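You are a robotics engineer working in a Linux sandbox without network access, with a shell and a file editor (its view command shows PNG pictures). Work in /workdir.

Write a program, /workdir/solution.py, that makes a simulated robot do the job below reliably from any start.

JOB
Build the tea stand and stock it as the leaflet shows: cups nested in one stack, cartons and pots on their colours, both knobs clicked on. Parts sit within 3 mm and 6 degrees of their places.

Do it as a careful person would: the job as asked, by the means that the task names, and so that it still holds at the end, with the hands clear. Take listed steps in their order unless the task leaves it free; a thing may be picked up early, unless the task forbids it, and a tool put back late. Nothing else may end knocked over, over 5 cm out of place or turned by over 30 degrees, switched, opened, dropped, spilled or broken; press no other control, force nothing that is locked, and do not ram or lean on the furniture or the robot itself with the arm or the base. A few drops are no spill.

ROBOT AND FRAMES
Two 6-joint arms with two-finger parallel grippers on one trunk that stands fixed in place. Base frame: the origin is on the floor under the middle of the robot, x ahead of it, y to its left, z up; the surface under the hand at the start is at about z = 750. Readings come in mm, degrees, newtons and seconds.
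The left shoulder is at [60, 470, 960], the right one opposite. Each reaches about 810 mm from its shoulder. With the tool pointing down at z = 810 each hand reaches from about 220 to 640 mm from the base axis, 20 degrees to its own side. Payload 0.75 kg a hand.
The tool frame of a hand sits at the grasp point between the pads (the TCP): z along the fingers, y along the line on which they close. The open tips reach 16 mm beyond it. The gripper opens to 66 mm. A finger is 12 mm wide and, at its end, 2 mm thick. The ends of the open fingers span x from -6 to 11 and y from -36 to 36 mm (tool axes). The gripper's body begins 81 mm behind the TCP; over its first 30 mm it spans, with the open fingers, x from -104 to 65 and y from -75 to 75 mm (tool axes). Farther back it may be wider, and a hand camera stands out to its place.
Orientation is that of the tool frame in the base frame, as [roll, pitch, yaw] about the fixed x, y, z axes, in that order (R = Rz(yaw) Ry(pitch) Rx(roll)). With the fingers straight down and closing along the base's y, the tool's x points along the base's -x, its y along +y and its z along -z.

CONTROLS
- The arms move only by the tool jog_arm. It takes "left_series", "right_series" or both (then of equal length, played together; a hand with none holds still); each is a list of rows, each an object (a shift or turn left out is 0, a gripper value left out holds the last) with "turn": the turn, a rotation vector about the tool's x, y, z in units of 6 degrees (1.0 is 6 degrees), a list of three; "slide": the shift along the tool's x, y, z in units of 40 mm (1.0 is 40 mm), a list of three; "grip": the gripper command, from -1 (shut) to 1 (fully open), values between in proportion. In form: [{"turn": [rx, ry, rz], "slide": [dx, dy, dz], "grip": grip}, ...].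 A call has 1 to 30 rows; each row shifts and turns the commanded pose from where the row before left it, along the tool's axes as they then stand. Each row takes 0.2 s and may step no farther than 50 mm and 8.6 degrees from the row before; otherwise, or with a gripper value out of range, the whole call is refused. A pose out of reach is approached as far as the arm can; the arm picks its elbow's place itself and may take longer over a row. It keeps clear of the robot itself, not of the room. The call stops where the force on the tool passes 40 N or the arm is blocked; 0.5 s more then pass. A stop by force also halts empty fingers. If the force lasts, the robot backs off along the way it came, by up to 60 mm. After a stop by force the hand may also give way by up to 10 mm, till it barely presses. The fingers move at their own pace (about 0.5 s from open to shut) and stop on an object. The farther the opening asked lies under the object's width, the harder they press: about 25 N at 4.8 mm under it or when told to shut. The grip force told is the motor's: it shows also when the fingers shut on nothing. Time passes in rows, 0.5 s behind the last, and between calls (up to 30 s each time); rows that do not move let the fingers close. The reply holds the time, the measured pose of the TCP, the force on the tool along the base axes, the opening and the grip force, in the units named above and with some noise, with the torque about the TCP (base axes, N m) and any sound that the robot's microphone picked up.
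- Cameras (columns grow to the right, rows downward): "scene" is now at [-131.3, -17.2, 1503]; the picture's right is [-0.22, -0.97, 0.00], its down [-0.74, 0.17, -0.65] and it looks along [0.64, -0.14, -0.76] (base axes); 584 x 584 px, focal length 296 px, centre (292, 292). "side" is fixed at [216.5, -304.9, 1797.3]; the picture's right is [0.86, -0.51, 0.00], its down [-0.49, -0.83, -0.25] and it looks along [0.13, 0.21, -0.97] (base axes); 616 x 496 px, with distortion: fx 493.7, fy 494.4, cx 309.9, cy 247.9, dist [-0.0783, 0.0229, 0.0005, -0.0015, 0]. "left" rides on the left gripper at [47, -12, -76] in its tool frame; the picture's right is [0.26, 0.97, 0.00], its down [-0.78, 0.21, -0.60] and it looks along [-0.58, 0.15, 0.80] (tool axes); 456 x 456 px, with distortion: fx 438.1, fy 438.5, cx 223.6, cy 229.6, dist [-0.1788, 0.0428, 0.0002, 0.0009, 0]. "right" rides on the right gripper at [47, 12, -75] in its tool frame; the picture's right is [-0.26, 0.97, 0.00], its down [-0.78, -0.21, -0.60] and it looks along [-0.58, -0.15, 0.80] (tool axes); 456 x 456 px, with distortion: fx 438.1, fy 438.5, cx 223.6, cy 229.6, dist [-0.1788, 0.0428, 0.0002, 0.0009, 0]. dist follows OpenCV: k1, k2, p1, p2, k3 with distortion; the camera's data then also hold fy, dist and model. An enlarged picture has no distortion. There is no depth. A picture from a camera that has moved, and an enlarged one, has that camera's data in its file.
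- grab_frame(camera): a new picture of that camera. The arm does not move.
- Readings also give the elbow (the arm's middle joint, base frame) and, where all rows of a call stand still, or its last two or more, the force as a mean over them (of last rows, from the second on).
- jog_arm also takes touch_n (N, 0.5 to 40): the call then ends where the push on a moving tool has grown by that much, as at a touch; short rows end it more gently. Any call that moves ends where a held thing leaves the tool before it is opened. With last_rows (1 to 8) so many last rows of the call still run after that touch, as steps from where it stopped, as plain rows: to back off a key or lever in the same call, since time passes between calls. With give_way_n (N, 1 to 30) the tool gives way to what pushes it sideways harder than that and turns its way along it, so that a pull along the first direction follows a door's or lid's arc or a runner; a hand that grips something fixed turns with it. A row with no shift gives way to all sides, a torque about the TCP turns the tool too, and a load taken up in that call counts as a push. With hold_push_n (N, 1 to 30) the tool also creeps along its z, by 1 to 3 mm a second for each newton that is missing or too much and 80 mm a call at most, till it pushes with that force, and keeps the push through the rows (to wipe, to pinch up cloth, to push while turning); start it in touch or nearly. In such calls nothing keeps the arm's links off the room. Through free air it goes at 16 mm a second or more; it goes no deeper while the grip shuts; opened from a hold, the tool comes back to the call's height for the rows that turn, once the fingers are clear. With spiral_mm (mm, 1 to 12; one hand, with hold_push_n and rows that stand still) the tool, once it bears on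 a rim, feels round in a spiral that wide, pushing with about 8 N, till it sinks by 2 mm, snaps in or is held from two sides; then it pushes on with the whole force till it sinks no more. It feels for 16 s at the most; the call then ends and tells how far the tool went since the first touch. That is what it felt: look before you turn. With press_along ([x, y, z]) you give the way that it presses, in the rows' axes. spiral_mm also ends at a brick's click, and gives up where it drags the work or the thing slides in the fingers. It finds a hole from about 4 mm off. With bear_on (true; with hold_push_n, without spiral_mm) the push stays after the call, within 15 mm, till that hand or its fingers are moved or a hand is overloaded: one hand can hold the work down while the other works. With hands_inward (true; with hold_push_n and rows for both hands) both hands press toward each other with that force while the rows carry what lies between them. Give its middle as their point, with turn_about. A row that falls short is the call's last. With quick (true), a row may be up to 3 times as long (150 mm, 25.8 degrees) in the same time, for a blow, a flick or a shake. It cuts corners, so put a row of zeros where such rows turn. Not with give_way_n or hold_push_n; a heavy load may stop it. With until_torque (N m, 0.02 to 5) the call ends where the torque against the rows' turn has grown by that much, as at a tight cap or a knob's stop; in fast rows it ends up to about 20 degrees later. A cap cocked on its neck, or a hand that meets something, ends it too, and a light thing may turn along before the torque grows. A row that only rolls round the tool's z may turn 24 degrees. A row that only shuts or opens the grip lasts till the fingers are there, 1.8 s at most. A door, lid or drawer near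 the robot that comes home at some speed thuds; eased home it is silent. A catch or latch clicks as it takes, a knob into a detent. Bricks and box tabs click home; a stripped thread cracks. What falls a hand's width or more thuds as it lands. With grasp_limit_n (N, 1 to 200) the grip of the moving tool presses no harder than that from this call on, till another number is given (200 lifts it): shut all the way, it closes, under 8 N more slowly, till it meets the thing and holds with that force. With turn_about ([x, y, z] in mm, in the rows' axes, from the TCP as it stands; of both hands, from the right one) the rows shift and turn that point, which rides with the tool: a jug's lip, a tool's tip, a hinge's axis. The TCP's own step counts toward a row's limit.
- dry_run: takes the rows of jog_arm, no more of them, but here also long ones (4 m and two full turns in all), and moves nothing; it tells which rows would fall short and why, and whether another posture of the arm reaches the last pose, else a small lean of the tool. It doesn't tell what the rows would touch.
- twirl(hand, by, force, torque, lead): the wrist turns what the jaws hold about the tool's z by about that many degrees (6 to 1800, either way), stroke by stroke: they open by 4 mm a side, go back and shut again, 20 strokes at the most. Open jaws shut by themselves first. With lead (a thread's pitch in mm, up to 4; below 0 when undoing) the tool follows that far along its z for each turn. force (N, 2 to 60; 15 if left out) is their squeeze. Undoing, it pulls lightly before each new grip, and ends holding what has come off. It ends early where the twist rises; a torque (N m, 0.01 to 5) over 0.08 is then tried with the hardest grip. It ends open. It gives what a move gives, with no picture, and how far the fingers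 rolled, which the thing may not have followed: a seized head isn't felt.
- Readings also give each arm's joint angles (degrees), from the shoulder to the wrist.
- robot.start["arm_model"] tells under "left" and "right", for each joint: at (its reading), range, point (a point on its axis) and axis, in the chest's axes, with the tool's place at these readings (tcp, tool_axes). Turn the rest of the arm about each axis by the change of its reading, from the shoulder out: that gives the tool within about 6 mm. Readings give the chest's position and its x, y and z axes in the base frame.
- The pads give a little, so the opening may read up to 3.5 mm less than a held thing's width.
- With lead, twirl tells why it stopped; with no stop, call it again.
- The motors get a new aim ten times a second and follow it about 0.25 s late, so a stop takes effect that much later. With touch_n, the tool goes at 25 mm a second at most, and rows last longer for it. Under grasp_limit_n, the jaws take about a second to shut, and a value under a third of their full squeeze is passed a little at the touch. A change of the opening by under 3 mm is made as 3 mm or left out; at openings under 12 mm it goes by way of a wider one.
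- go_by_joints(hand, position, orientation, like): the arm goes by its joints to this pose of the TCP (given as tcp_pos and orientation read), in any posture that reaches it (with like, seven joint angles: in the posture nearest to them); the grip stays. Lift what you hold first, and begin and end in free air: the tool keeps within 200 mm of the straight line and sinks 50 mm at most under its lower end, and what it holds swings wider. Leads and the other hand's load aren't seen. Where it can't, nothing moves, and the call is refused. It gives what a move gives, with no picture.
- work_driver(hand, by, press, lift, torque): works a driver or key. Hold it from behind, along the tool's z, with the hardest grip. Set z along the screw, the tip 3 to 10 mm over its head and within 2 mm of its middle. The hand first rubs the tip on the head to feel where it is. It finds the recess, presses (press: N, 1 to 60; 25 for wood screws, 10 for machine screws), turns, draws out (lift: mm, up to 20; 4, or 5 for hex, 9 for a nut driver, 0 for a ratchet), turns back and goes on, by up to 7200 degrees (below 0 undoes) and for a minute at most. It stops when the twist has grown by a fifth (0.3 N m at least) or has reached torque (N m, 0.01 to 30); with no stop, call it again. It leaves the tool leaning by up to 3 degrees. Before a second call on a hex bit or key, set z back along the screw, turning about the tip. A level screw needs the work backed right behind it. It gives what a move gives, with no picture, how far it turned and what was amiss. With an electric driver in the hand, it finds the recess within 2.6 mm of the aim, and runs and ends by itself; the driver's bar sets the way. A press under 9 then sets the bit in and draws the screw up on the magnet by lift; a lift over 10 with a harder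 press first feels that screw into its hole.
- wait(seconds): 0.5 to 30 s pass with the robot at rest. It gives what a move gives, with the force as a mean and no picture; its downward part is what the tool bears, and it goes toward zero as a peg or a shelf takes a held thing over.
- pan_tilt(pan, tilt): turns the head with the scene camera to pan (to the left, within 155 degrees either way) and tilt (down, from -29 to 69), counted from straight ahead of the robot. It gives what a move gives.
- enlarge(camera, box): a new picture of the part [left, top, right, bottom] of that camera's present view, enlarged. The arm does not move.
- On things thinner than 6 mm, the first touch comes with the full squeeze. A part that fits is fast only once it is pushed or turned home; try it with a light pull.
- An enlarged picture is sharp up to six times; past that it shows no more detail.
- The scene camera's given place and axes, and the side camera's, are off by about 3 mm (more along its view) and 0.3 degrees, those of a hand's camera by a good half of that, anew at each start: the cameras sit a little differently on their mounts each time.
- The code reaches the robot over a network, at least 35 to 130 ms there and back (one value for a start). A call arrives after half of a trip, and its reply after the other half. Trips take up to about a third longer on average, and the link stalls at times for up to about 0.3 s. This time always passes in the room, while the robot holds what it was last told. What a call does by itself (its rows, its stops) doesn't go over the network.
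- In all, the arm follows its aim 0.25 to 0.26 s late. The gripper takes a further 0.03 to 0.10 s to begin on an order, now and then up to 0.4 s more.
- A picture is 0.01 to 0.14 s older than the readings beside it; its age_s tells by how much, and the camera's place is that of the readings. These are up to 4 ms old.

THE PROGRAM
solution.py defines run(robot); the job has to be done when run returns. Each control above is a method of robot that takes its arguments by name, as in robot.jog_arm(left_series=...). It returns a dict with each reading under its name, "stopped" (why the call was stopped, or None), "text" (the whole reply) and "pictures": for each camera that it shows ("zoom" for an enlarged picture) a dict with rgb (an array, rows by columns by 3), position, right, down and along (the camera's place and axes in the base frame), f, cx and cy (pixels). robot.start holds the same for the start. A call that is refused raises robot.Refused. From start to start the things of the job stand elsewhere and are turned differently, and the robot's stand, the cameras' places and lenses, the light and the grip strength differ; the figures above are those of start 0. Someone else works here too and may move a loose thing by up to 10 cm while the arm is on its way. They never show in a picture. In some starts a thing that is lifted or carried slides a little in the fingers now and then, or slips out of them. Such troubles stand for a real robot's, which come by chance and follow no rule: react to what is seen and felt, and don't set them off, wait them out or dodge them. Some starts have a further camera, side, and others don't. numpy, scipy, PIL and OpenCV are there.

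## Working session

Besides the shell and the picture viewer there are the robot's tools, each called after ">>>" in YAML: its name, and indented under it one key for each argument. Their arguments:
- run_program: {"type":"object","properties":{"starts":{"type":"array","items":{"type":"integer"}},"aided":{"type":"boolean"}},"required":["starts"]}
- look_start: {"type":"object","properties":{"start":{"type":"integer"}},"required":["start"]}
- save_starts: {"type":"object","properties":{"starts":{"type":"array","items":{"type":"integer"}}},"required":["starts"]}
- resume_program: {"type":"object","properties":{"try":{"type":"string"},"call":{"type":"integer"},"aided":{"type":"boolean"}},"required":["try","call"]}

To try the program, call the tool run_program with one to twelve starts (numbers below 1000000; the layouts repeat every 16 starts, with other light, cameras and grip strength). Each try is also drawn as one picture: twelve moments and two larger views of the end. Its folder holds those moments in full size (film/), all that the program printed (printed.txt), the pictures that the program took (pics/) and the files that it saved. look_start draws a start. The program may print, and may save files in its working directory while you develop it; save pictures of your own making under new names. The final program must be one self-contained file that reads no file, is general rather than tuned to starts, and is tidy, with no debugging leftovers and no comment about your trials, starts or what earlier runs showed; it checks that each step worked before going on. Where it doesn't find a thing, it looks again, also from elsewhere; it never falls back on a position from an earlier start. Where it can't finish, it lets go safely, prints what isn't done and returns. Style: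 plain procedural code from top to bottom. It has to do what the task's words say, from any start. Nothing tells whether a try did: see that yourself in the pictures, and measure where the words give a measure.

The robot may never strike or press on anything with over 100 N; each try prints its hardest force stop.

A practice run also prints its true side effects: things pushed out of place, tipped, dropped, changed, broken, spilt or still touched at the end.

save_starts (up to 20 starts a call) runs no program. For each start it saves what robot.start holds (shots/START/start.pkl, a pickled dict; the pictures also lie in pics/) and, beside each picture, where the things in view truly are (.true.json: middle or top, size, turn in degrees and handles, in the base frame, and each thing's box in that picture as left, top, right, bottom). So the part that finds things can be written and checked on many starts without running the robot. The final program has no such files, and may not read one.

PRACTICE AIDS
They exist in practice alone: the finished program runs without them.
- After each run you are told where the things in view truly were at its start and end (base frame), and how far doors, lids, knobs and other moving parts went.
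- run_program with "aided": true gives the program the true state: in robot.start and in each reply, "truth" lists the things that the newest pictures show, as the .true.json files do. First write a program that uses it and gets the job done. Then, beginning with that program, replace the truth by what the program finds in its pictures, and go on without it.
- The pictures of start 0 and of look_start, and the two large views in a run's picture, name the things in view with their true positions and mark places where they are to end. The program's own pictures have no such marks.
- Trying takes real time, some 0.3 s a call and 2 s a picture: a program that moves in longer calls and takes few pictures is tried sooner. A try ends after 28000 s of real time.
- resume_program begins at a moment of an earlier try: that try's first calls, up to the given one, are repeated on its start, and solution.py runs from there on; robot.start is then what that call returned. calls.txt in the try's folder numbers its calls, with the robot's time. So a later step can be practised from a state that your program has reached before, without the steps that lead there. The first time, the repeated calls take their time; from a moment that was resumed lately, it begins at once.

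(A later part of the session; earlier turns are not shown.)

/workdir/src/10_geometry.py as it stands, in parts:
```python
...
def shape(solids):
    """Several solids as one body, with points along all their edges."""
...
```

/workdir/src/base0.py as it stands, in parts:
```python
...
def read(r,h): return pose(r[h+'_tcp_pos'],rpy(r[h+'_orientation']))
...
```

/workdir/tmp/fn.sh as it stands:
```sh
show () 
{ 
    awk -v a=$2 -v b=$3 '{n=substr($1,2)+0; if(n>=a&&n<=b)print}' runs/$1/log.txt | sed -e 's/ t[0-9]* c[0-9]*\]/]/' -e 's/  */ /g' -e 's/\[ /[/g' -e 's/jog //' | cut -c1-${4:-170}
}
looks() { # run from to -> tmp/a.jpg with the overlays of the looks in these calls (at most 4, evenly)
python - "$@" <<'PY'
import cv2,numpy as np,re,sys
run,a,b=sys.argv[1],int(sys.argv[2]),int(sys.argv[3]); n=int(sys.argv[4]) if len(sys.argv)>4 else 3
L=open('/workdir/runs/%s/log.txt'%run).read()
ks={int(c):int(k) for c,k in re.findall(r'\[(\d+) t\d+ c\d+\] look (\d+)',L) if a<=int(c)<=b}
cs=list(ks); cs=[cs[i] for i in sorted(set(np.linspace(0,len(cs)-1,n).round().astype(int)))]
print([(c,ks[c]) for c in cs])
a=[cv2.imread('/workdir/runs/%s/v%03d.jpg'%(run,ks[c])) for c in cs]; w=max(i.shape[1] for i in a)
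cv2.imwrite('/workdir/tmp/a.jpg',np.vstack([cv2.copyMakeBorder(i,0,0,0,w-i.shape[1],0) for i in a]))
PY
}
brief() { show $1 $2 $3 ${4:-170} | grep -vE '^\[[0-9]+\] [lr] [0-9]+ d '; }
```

```bash
cd /workdir && . tmp/fn.sh; cat >> tmp/fn.sh <<'E'
pics() { # pairs run:call ... -> tmp/a.jpg with the first look at each call, at 2/3 size
python - "$@" <<'PY'
import cv2,numpy as np,re,sys,glob
A=[]
for x in sys.argv[1:]:
    run,c=x.split(':'); run=glob.glob('/workdir/runs/%s'%run.replace('_','_start'))[0]
    ks=[(abs(int(a)-int(c)),int(k)) for a,k in re.findall(r'\[(\d+) t\d+ c\d+\] look (\d+)',open(run+'/log.txt').read())]
    im=cv2.imread(run+'/v%03d.jpg'%min(ks)[1]); im=cv2.copyMakeBorder(im,0,0,0,max(0,1560-im.shape[1]),0)
    im=cv2.resize(im,None,fx=.62,fy=.62,interpolation=cv2.INTER_AREA); cv2.putText(im,x,(5,18),0,.6,(0,255,255),2); A.append(im)
if len(A)%2: A.append(0*A[0])
cv2.imwrite('/workdir/tmp/a.jpg',np.vstack([np.hstack(A[i:i+2]) for i in range(0,len(A),2)]))
PY
}
E
. tmp/fn.sh; pics 038_35:1094 038_35:1052 038_47:1021 038_47:1238 038_41:862 038_45:996 038_43:1123 038_45:1101; for x in 35:1094 35:1314 47:1021 47:1187 41:862 41:905 45:996 45:1101 43:898 43:1068 35:1138 35:1198 47:1068 41:948; do s=${x%:*}; c=${x#*:}; echo "== $x"; show 038_start$s $((c-6)) $c 140 | grep -E 'grasp| l 1 d| r 1 d|look' | sed -E 's/d \[.*\] off \[[^]]*\]//; s/POOR.*//' | tail -n +2| head -4; done
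```

```text
== 35:1094
[1089] l 1  w 65.9 g 0.1 s 4.8 F [1 0 3] 
[1090] grasp off [0.3 0.6 -0.4] w 53.1
[1091] l 1  w 54.4 g 0.0 s -3.2 F [0 0 -5] 
[1094] look 125 s0.90 r0.79 l0.62 corr 0.5 SLIDE [-3.5 -0.5 -3.4 -0.3 1.3 -0.1] 0.14[4, 13, 14] at 
== 35:1314
[1309] l 1  w 65.9 g 0.1 s 4.7 F [1 0 5] 
[1310] grasp off [1. 0.7 -0.9] w 55.4
[1311] l 1  w 55.7 g 0.0 s -0.9 F [0 1 -4] 
[1314] look 152 s0.83 r0.62 l0.64 corr 1.0 SLIDE [-3. 1.6 2. 1.1 1. 0.4] 0.12[12, 12, 9] at 
== 47:1021
[1016] l 1  w 65.6 g 0.1 s 3.6 F [-1 1 3] 
[1017] grasp off [-1.4 -0.5 -1.3] w 54.7
[1018] l 1  w 54.7 g 0.0 s -5.2 F [1 0 -4] 
[1021] look 120 s0.89 r0.77 l0.49 corr 0.4 SLIDE [-7.1 -1.2 -2.7 -0.8 3.5 -0.3] 0.10[5, 11, 7] at 
== 47:1187
[1182] l 1  w 65.9 g 0.0 s 3.9 F [1 0 2] 
[1183] grasp off [0.3 0.5 -0.9] w 51.5
[1184] l 1  w 54.4 g 0.1 s -4.9 F [-1 1 -6] 
[1187] look 143 s0.86 r0.55 l0.00 corr 0.1 SLIDE [3.6 -0.6 -0.9 -0.4 -1.9 -0.1] 0.09[1, 12, 0] at 
== 41:862
[857] l 1  w 66.0 g 0.1 s 5.3 F [1 0 3] 
[858] grasp off [-0.6 -0. -1.4] w 55.0
[859] l 1  w 54.5 g 0.1 s -7.4 F [-1 0 -7] 
[862] look 97 s0.88 r0.64 l0.56 corr 0.1 SLIDE [-5.5 0.1 -2.4 -0. 1.3 0. ] 0.08[5, 12, 4] at 
== 41:905
[900] l 1  w 66.0 g 0.2 s 4.0 F [2 0 4] 
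[901] grasp off [-0.7 -0.4 0.7] w 54.0
[902] l 1  w 53.5 g 0.0 s -5.9 F [0 0 -5] 
[905] look 106 s0.88 r0.62 l0.00 corr 0.0 SLIDE [-3.5 -0.7 0.1 -0.5 2.8 -0.2] 0.11[5, 11, 0] at 
== 45:996
[991] l 1  w 66.0 g 0.0 s 1.7 F [-2 1 4] 
[992] grasp off [0.6 -0.4 -1.5] w 55.8
[993] l 1  w 55.1 g 0.0 s -8.8 F [1 -1 -4] 
[996] look 113 s0.78 r0.68 l0.63 corr 0.3 SLIDE [3. 1.1 -2.1 0.7 -1.5 0.3] 0.08[4, 10, 5] at 
== 45:1101
[1096] l 1  w 65.6 g 0.1 s 5.1 F [2 -2 4] 
[1097] grasp off [1.8 -0.1 0.3] w 54.2
[1098] l 1  w 53.7 g 0.0 s -6.4 F [0 0 -5] 
[1101] look 131 s0.85 r0.73 l0.59 corr 0.8 SLIDE [11.2 0. 5.8 -0. -4. 0.1] 0.15[11, 7, 10] at 
== 43:898
[893] l 1  w 65.8 g 0.1 s 4.9 F [2 -2 4] 
[894] grasp off [-0.5 0.5 -0.9] w 56.0
[895] l 1  w 54.5 g 0.0 s -2.6 F [-2 1 -6] 
[898] look 108 s0.80 r0.64 l0.75 corr 0.5 SLIDE [-3.3 0.1 -5.4 0.3 4.4 -0. ] 0.22[11, 27, 21] at 
== 43:1068
[1063] l 1  w 65.6 g 0.1 s 4.4 F [1 -2 3] 
[1064] grasp off [-0.7 0.6 -0.6] w 56.1
[1065] l 1  w 54.2 g 0.0 s -5.1 F [-2 0 -6] 
[1068] look 133 s0.77 r0.64 l0.58 corr 0.1 slip [1.2 0.5 -0.9 0.3 0.5 -0.1] 0.12[1, 16, 16] at 
== 35:1138
[1133] l 1  w 65.9 g 0.1 s 3.7 F [-1 0 3] 
[1134] grasp off [-0.1 -0.4 -1.7] w 52.8
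[1135] l 1  w 53.8 g 1.7 s -5.6 F [0 0 -6] 
[1138] look 134 s0.94 r0.92 l0.85 corr 0.3 slip [2.2 -0.5 0.4 -0.5 -1.6 -0.1] 0.83[29, 79, 94] at 
== 35:1198
[1193] l 1  w 65.9 g 0.0 s 3.4 F [-1 0 3] 
[1194] grasp off [0.1 0.9 -1.3] w 52.8
[1195] l 1  w 52.8 g 2.4 s -4.2 F [-1 -1 -6] 
[1198] look 140 s0.97 r0.96 l0.83 corr 0.2 slip [1.8 0.8 0.3 0.2 -1.1 0.1] 0.78[35, 85, 93] at 
== 47:1068
[1063] l 1  w 65.9 g 0.1 s 3.2 F [1 -1 3] 
[1064] grasp off [-0.4 -0.1 -0.6] w 54.7
[1065] l 1  w 54.7 g 1.4 s -4.8 F [-1 0 -6] 
[1068] look 131 s0.92 r0.92 l0.78 corr 0.0 slip [1.8 0.6 0.3 0.6 -1.5 0.2] 0.70[28, 74, 57] at 
== 41:948
[943] l 1  w 65.8 g 0.1 s 3.4 F [1 0 4] 
[944] grasp off [-0.3 -0.2 -0.1] w 52.2
[945] l 1  w 55.0 g 1.0 s -2.4 F [-2 0 -6] 
[948] look 115 s0.94 r0.97 l0.79 corr 0.2 slip [-0.9 1.1 0.6 0.9 0.8 -0.2] 0.77[50, 105, 49] at 
```

View /workdir/tmp/a.jpg

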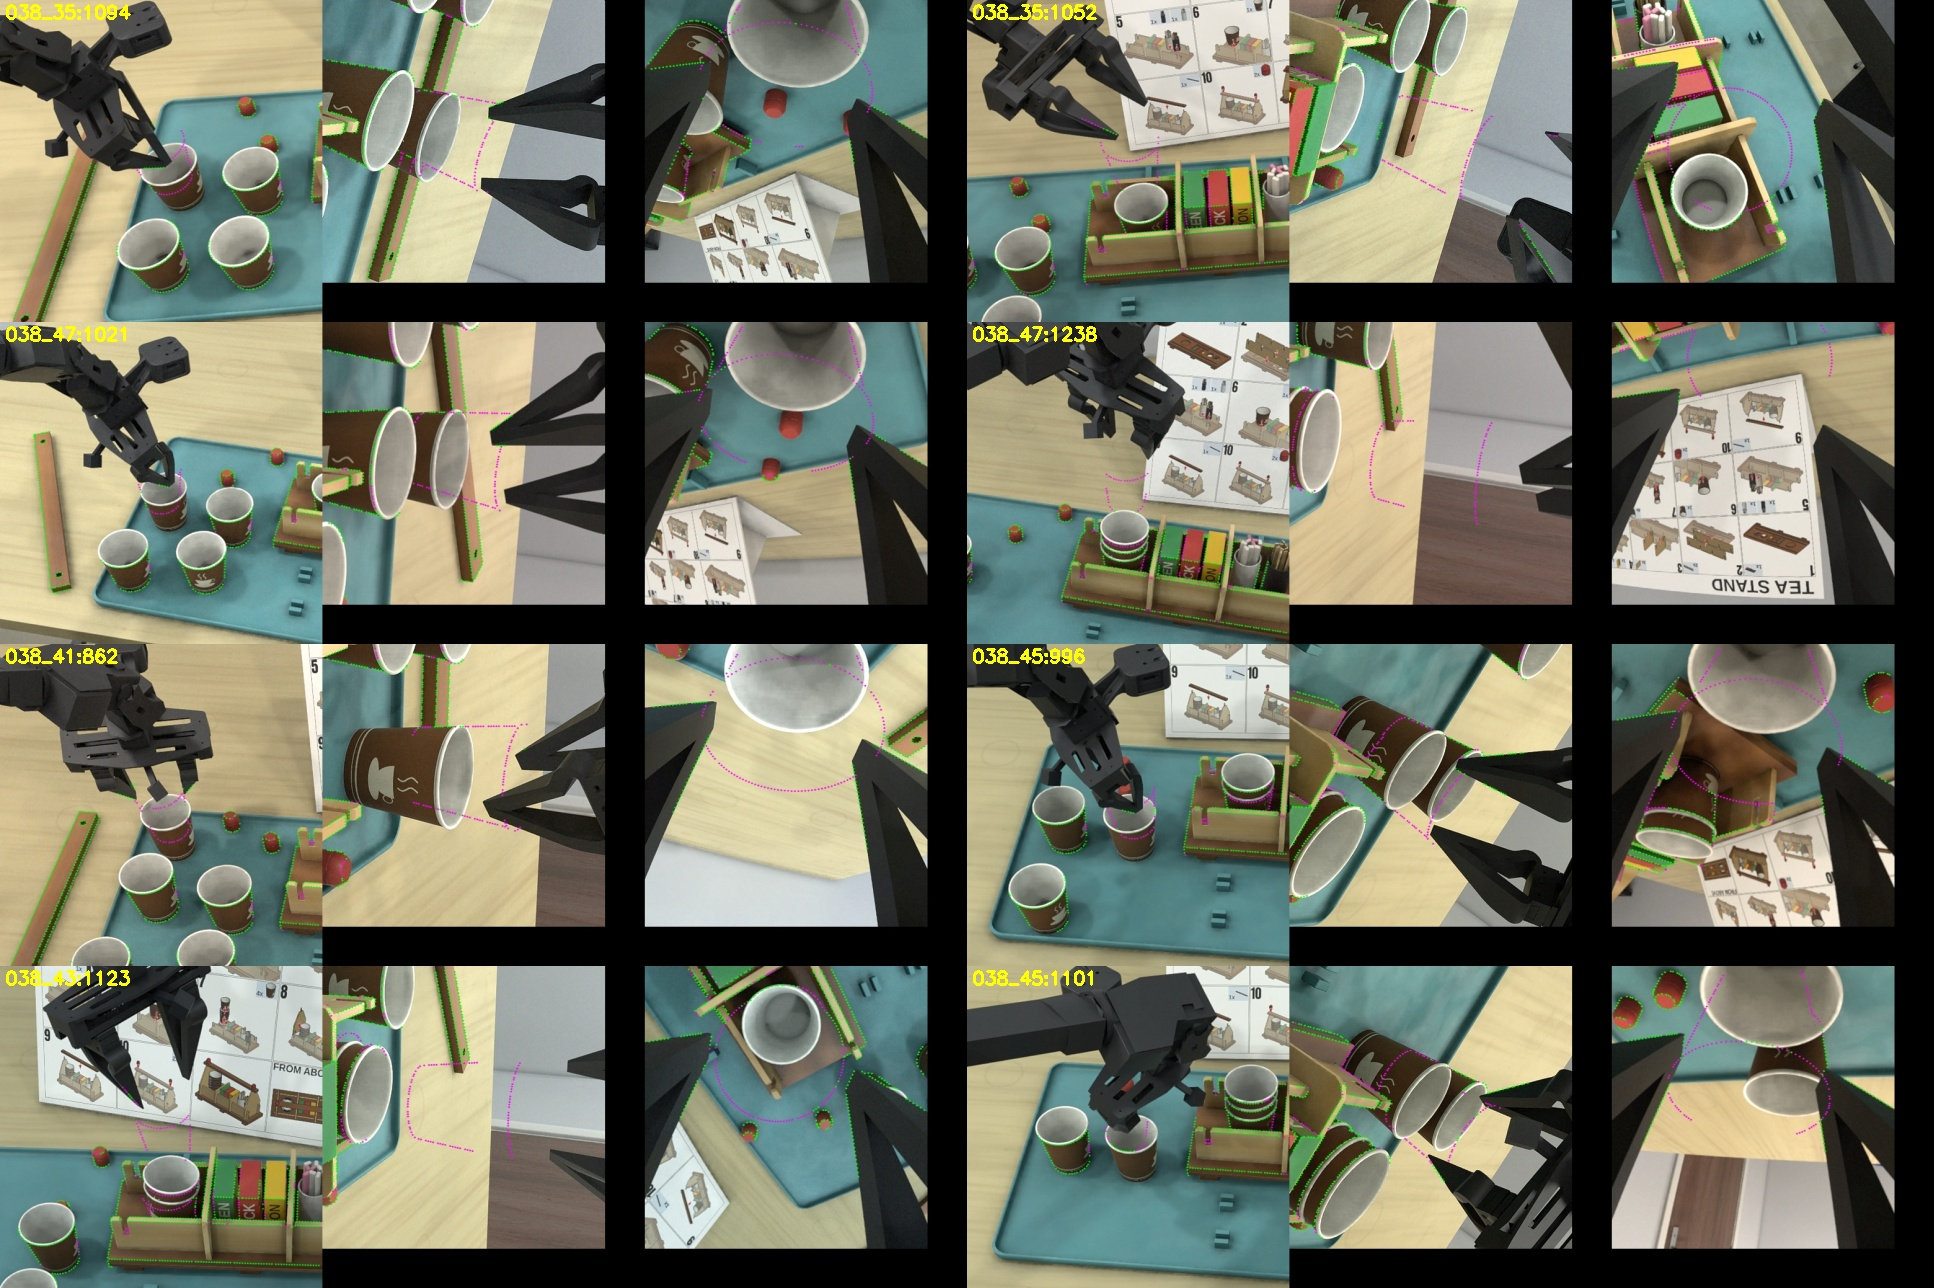

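```bash
cd /workdir && . tmp/fn.sh; grep -il -E 'pinch|by its wall' src*/*.py tmp/*.py; grep -n -i 'cup' src_old3/70_handle.py src_old3/60_plan.py src_old3/00_head.py| cut -c1-190; for s in 38 45 43 33; do echo "== $s: min opening / max force near cups"; awk '/PLAN cup/{p=1} /PLAN panel/{p=0} p' runs/038_start$s/log.txt | grep jog | sed -E 's/^\[([0-9]+).* w ([0-9.]+) g ([-0-9.]+) s .* F \[ *(-?[0-9]+) +(-?[0-9]+) +(-?[0-9]+)\].*/\1 w\2 g\3 F \6/' | awk '$5>=9 || substr($3,2)+0>4 || substr($2,2)+0<50' | tr '\n' ';' | cut -c1-700; echo; done
```

```text
src_old3/70_handle.py:202:    if thing["kind"] == "cup":
src_old3/70_handle.py:241:    """How far above its place a thing is let go: a cup where the fingers are still over the rim of the one below."""
src_old3/70_handle.py:242:    if place["kind"] != "cup" or not place["below"]:
src_old3/70_handle.py:245:    rim = height_in(place["below"][0]["thing"], place) + SHAPES["cup"]["height"]
src_old3/60_plan.py:22:    return [(0, 0, 55, 0, 0, 58, 0)] if kind == "cup" else [(0, 0, 11, 0, 0, 20, 0)]
src_old3/00_head.py:30:SQUEEZE = {"cup": 3}     # N, for things that give in a full grip
src_old3/00_head.py:31:CUP_WIDTH = 57.6         # mm of opening below which a cup turns oval
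src_old3/00_head.py:32:EDGE_PLAY = {"black": 0.5, "white": 0.2, "cup": 0.25, "knob": 0.2, "green": 0.2, "red": 0.2, "yellow": 0.2}     # mm; else 0.1
== 38: min opening / max force near cups
1274 w52.4 g1.3 F 9;1364 w55.1 g0.3 F 9;1374 w55.1 g0.7 F 10;1652 w53.2 g5.2 F 5;

== 45: min opening / max force near cups
1062 w53.7 g2.1 F 9;1172 w53.7 g1.7 F 9;1255 w49.8 g3.4 F -5;1300 w49.6 g3.2 F 0;1301 w49.6 g3.3 F -5;1302 w49.6 g3.4 F -5;1351 w42.8 g12.5 F 1;1352 w48.3 g2.5 F -7;1353 w48.3 g2.2 F -6;1401 w46.1 g7.3 F -5;1453 w45.7 g3.4 F 0;1454 w45.7 g2.7 F -5;1455 w45.7 g2.6 F -7;1506 w45.6 g2.6 F 1;1507 w45.4 g2.4 F -4;1508 w45.4 g2.6 F -6;

== 43: min opening / max force near cups
1383 w51.3 g0.8 F 9;

== 33: min opening / max force near cups
1520 w53.2 g0.7 F 17;1521 w52.8 g0.1 F 12;1533 w53.2 g0.3 F 11;1534 w53.2 g0.5 F 18;1535 w53.2 g0.9 F 18;1536 w52.8 g0.1 F 34;1537 w52.5 g0.0 F 22;1725 w50.0 g4.4 F -4;1776 w48.6 g2.3 F 0;1777 w48.6 g2.0 F -5;
```

```bash
cd /workdir && . tmp/fn.sh; brief 038_start42 96 300 190 | grep -v -E 'lower' | head -60
```

```text
[99] look 19 s0.95 l0.94 r0.90 corr 0.9 
[108] look 20 s0.95 l0.94 r0.94 corr 0.1 
[114] grasp off [-0.3 -0.6 -0.6] w 5.3
[119] look 21 s0.54 l0.40 r0.00 corr 0.1 slip [0.5 -0.5 -0. -0.6 -0.2 -0.2] 0.79[185, 78, 0] at POOR [('base', (0.09), 1124)]
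[119] PICK far wall True 5.3
[125] look 22 s0.39 l0.00 r0.00 corr 0.2 slip [-0.2 -0.3 -0.2 -0.3 0. -0.3] 0.91[186, 0, 0] at [3.07 -0.99 39.7 -0.29 -0.13 -0.35] POOR [('base', (0.14), 1017)]
[133] look 23 s0.45 l0.00 r0.00 corr 0.2 slip [0.2 0. -0.4 -0.1 -0. -0. ] 0.84[163, 0, 0] at [-1.57 2.26 14.91 0.46 0.13 0.02] POOR [('base', (0.19), 850)]
[146] RUB False [-0.95 -0.9 7.9 -0.49 0.17 -0.01]
[146] ENTER (0, 0) [-0.95 -0.9 7.9 -0.49 0.17 -0.01]
[150] look 24 s0.48 l0.36 r0.42 corr 0.2 slip [0. -0.1 0. -0. -0.1 0.1] 0.84[82, 73, 50] at [2.09 2.71 7.91 -0.27 -0.08 0.24] base [3. 3.2 0.1 -0. 0. -0.2] POOR [('base', (0.24), 1705)]
[154] look 25 s0.46 l0.36 r0.41 corr 0.2 slip [-0.1 -0.2 -0. -0.2 -0. -0.1] 0.81[124, 79, 44] at [2.08 3.23 15.03 -0.18 0. 1.06] POOR [('base', (0.23), 1813)]
[166] RUB True [-2.45 -1.76 3.8 -0.91 0.73 -0.07]
[168] ENTER (0, 0) [-2.82 -1. -1.58 -0.48 0.6 -0.12]
[171] look 26 s0.49 l0.00 r0.00 corr 0.0 slip [-0.6 0.1 -0.4 -0. 0.9 0.1] 0.82[94, 0, 0] at [-3.59 -0.37 -1.99 -0.47 1.5 -0.23] POOR [('base', (0.25), 759)]
[171] SEAT True
[171] release [-3.59 -0.37 -1.99 -0.47 1.5 -0.23]
[177] look 27 s0.42 l0.00 r0.00 corr 0.0 POOR [('base', (0.25), 749), ('far wall', (0.14), 134)]
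[177] look 28 s0.51 l0.39 r0.50 corr 0.2 POOR [('base', (0.23), 1760)]
[177] AFTER True [-3.58 -1.13 -17.69 -3.96 0.1 -0.09]
[177] CARRY True
[177] SITS far wall False [-3.58 -1.13 -17.69 -3.96 0.1 -0.09]
[177] PLAN wall far wall right cost 0.9 at [-22. 0. 42.] w6 along [0.06 0.5 -0.86]
[183] look 29 s0.51 l0.37 r0.50 corr 0.4 POOR [('base', (0.23), 1785)]
[191] look 30 s0.51 l0.37 r0.49 corr 0.6 POOR [('base', (0.23), 1767)]
[197] grasp off [0.1 0.7 0.2] w 4.9
[202] look 31 s0.00 l0.00 r0.00 corr 0.0 slip [0. 0. 0. 0. 0. 0.] 0.00[0, 0, 0] at 
[202] look 32 s0.00 l0.00 r0.00 corr 0.0 slip [0. 0. 0. 0. 0. 0.] 0.00[0, 0, 0] at 
[202] look 33 s0.00 l0.00 r0.00 corr 0.0 slip [0. 0. 0. 0. 0. 0.] 0.00[0, 0, 0] at 
[202] PICK far wall False 4.9
[205] look 34 s0.00 l0.00 r0.00 corr 0.0 slip [0. 0. 0. 0. 0. 0.] 0.00[0, 0, 0] at 
[205] look 35 s0.00 l0.00 r0.00 corr 0.0 slip [0. 0. 0. 0. 0. 0.] 0.00[0, 0, 0] at 
[205] look 36 s0.00 l0.00 r0.00 corr 0.0 slip [0. 0. 0. 0. 0. 0.] 0.00[0, 0, 0] at 
[205] SETBACK
[214] release 
[220] look 37 s0.43 l0.00 r0.42 corr 0.3 base [0.8 -3.8 -0. 0. 0. -0.2] POOR [('base', (0.25), 1116), ('far wall', (0.32), 238)]
[220] look 38 s0.51 l0.00 r0.00 corr 0.0 base [0.9 -3.8 -0. 0. 0. -0.2] POOR [('base', (0.24), 746)]
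[220] AFTER True [-1.1 7.44 -5.31 -0.82 2.48 -2.5 ]
[220] CARRY True
[220] SITS far wall False [-1.1 7.44 -5.31 -0.82 2.48 -2.5 ]
[220] PLAN wall far wall right cost 0.5 at [22. 0. 42.] w6 along [0.04 0.46 -0.89]
[226] look 39 s0.51 l0.00 r0.00 corr 0.0 POOR [('base', (0.25), 747)]
[235] look 40 s0.50 l0.00 r0.00 corr 0.0 POOR [('base', (0.25), 748)]
[241] PICK far wall False 23.9
[241] CARRY False
[241] PLAN wall far wall right cost 1.9 at [-22. 0. 42.] w6 along [0.04 0.46 -0.89]
[247] look 41 s0.41 l0.00 r0.00 corr 0.0 POOR [('base', (0.24), 748), ('far wall', (0.14), 198)]
[249] PICK far wall False 23.9
[249] CARRY False
[253] look 42 r0.60 corr 0.4 POOR [('base', (0.18), 304)]
[255] look 43 l0.49 corr 0.2 POOR [('base', (0.2), 469)]
[258] look 44 l0.49 corr 0.3 POOR [('base', (0.28), 647)]
[261] look 45 l0.00 corr 0.0 
[265] look 46 l0.57 corr 0.2 POOR [('base', (0.24), 300)]
[268] look 47 r0.44 corr 0.3 POOR [('base', (0.16), 518)]
[270] look 48 r0.57 corr 0.2 POOR [('base', (0.29), 636)]
[272] look 49 r0.53 corr 0.1 POOR [('base', (0.05), 400)]
[275] look 50 r0.60 corr 0.4 POOR [('base', (0.18), 304)]
[278] look 51 s0.68 s0.48 s0.77 POOR [('base', (0.23), 1336)]
[278] SEARCH missing ['far wall']
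[278] PLAN wall near wall right cost 0.6 at [0. 0. 42.] w6 along [0.01 0.5 -0.87]
```

```bash
cd /workdir && . tmp/fn.sh; for r in runs/03[68]_*; do echo -n "${r#runs/}: "; awk '/PLAN cup/{n++} /PLAN panel/{n=0} n<3' $r/log.txt | grep -E 'MOVED|PICK .* False|SETBACK|TRAVEL' | sed -E 's/ t[0-9]* c[0-9]*\]/]/; s/ +/ /g' | head -8| tr '\n' ' ' | cut -c1-330; echo; done; pics 038_42:108 038_42:119 038_47:907 038_37:774
```

```text
036_start17: [61] PICK rail False 24.5 [65] TRAVEL FAILED [28.89 83.32 2.13 1.08 -0.98 0.37] 

036_start18: 
036_start19: [1529] PICK knob 2 False 0.0 [1741] PICK knob 2 False 37.7 

036_start20: 
036_start23: 
036_start24: 
036_start25: 
036_start26: 
036_start28: [1800] PICK knob 2 False 37.8 

036_start31: [914] PICK cup 4 False 65.9 [1489] PICK rail False 0.0 

038_start33: [1035] SETBACK 

038_start34: [799] MOVED ['cup 3'] [800] PICK cup 4 False 65.7 

038_start35: [1052] SETBACK 

038_start36: [1018] SETBACK 

038_start37: [774] PICK cup 3 False 66.0 

038_start38: [1090] PICK cup 5 False 55.1 [1098] SETBACK 

038_start41: [862] PICK cup 4 False 54.5 [865] SETBACK [905] PICK cup 4 False 53.5 [908] SETBACK 

038_start42: [202] PICK far wall False 4.9 [205] SETBACK [241] PICK far wall False 23.9 [249] PICK far wall False 23.9 

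038_start43: [847] PICK cup 3 False 65.8 [898] PICK cup 1 False 54.5 [905] SETBACK 

038_start44: [836] PICK cup 1 False 54.7 [839] SETBACK [883] PICK cup 1 False 53.6 [886] SETBACK 

038_start45: [891] PICK cup 4 False 54.6 [894] SETBACK 

038_start47: [907] PICK cup 5 False 65.9 [1874] PICK knob 2 False 29.8 [1901] PICK knob 2 False 29.4 [1931] PICK knob 2 False 15.0 
```

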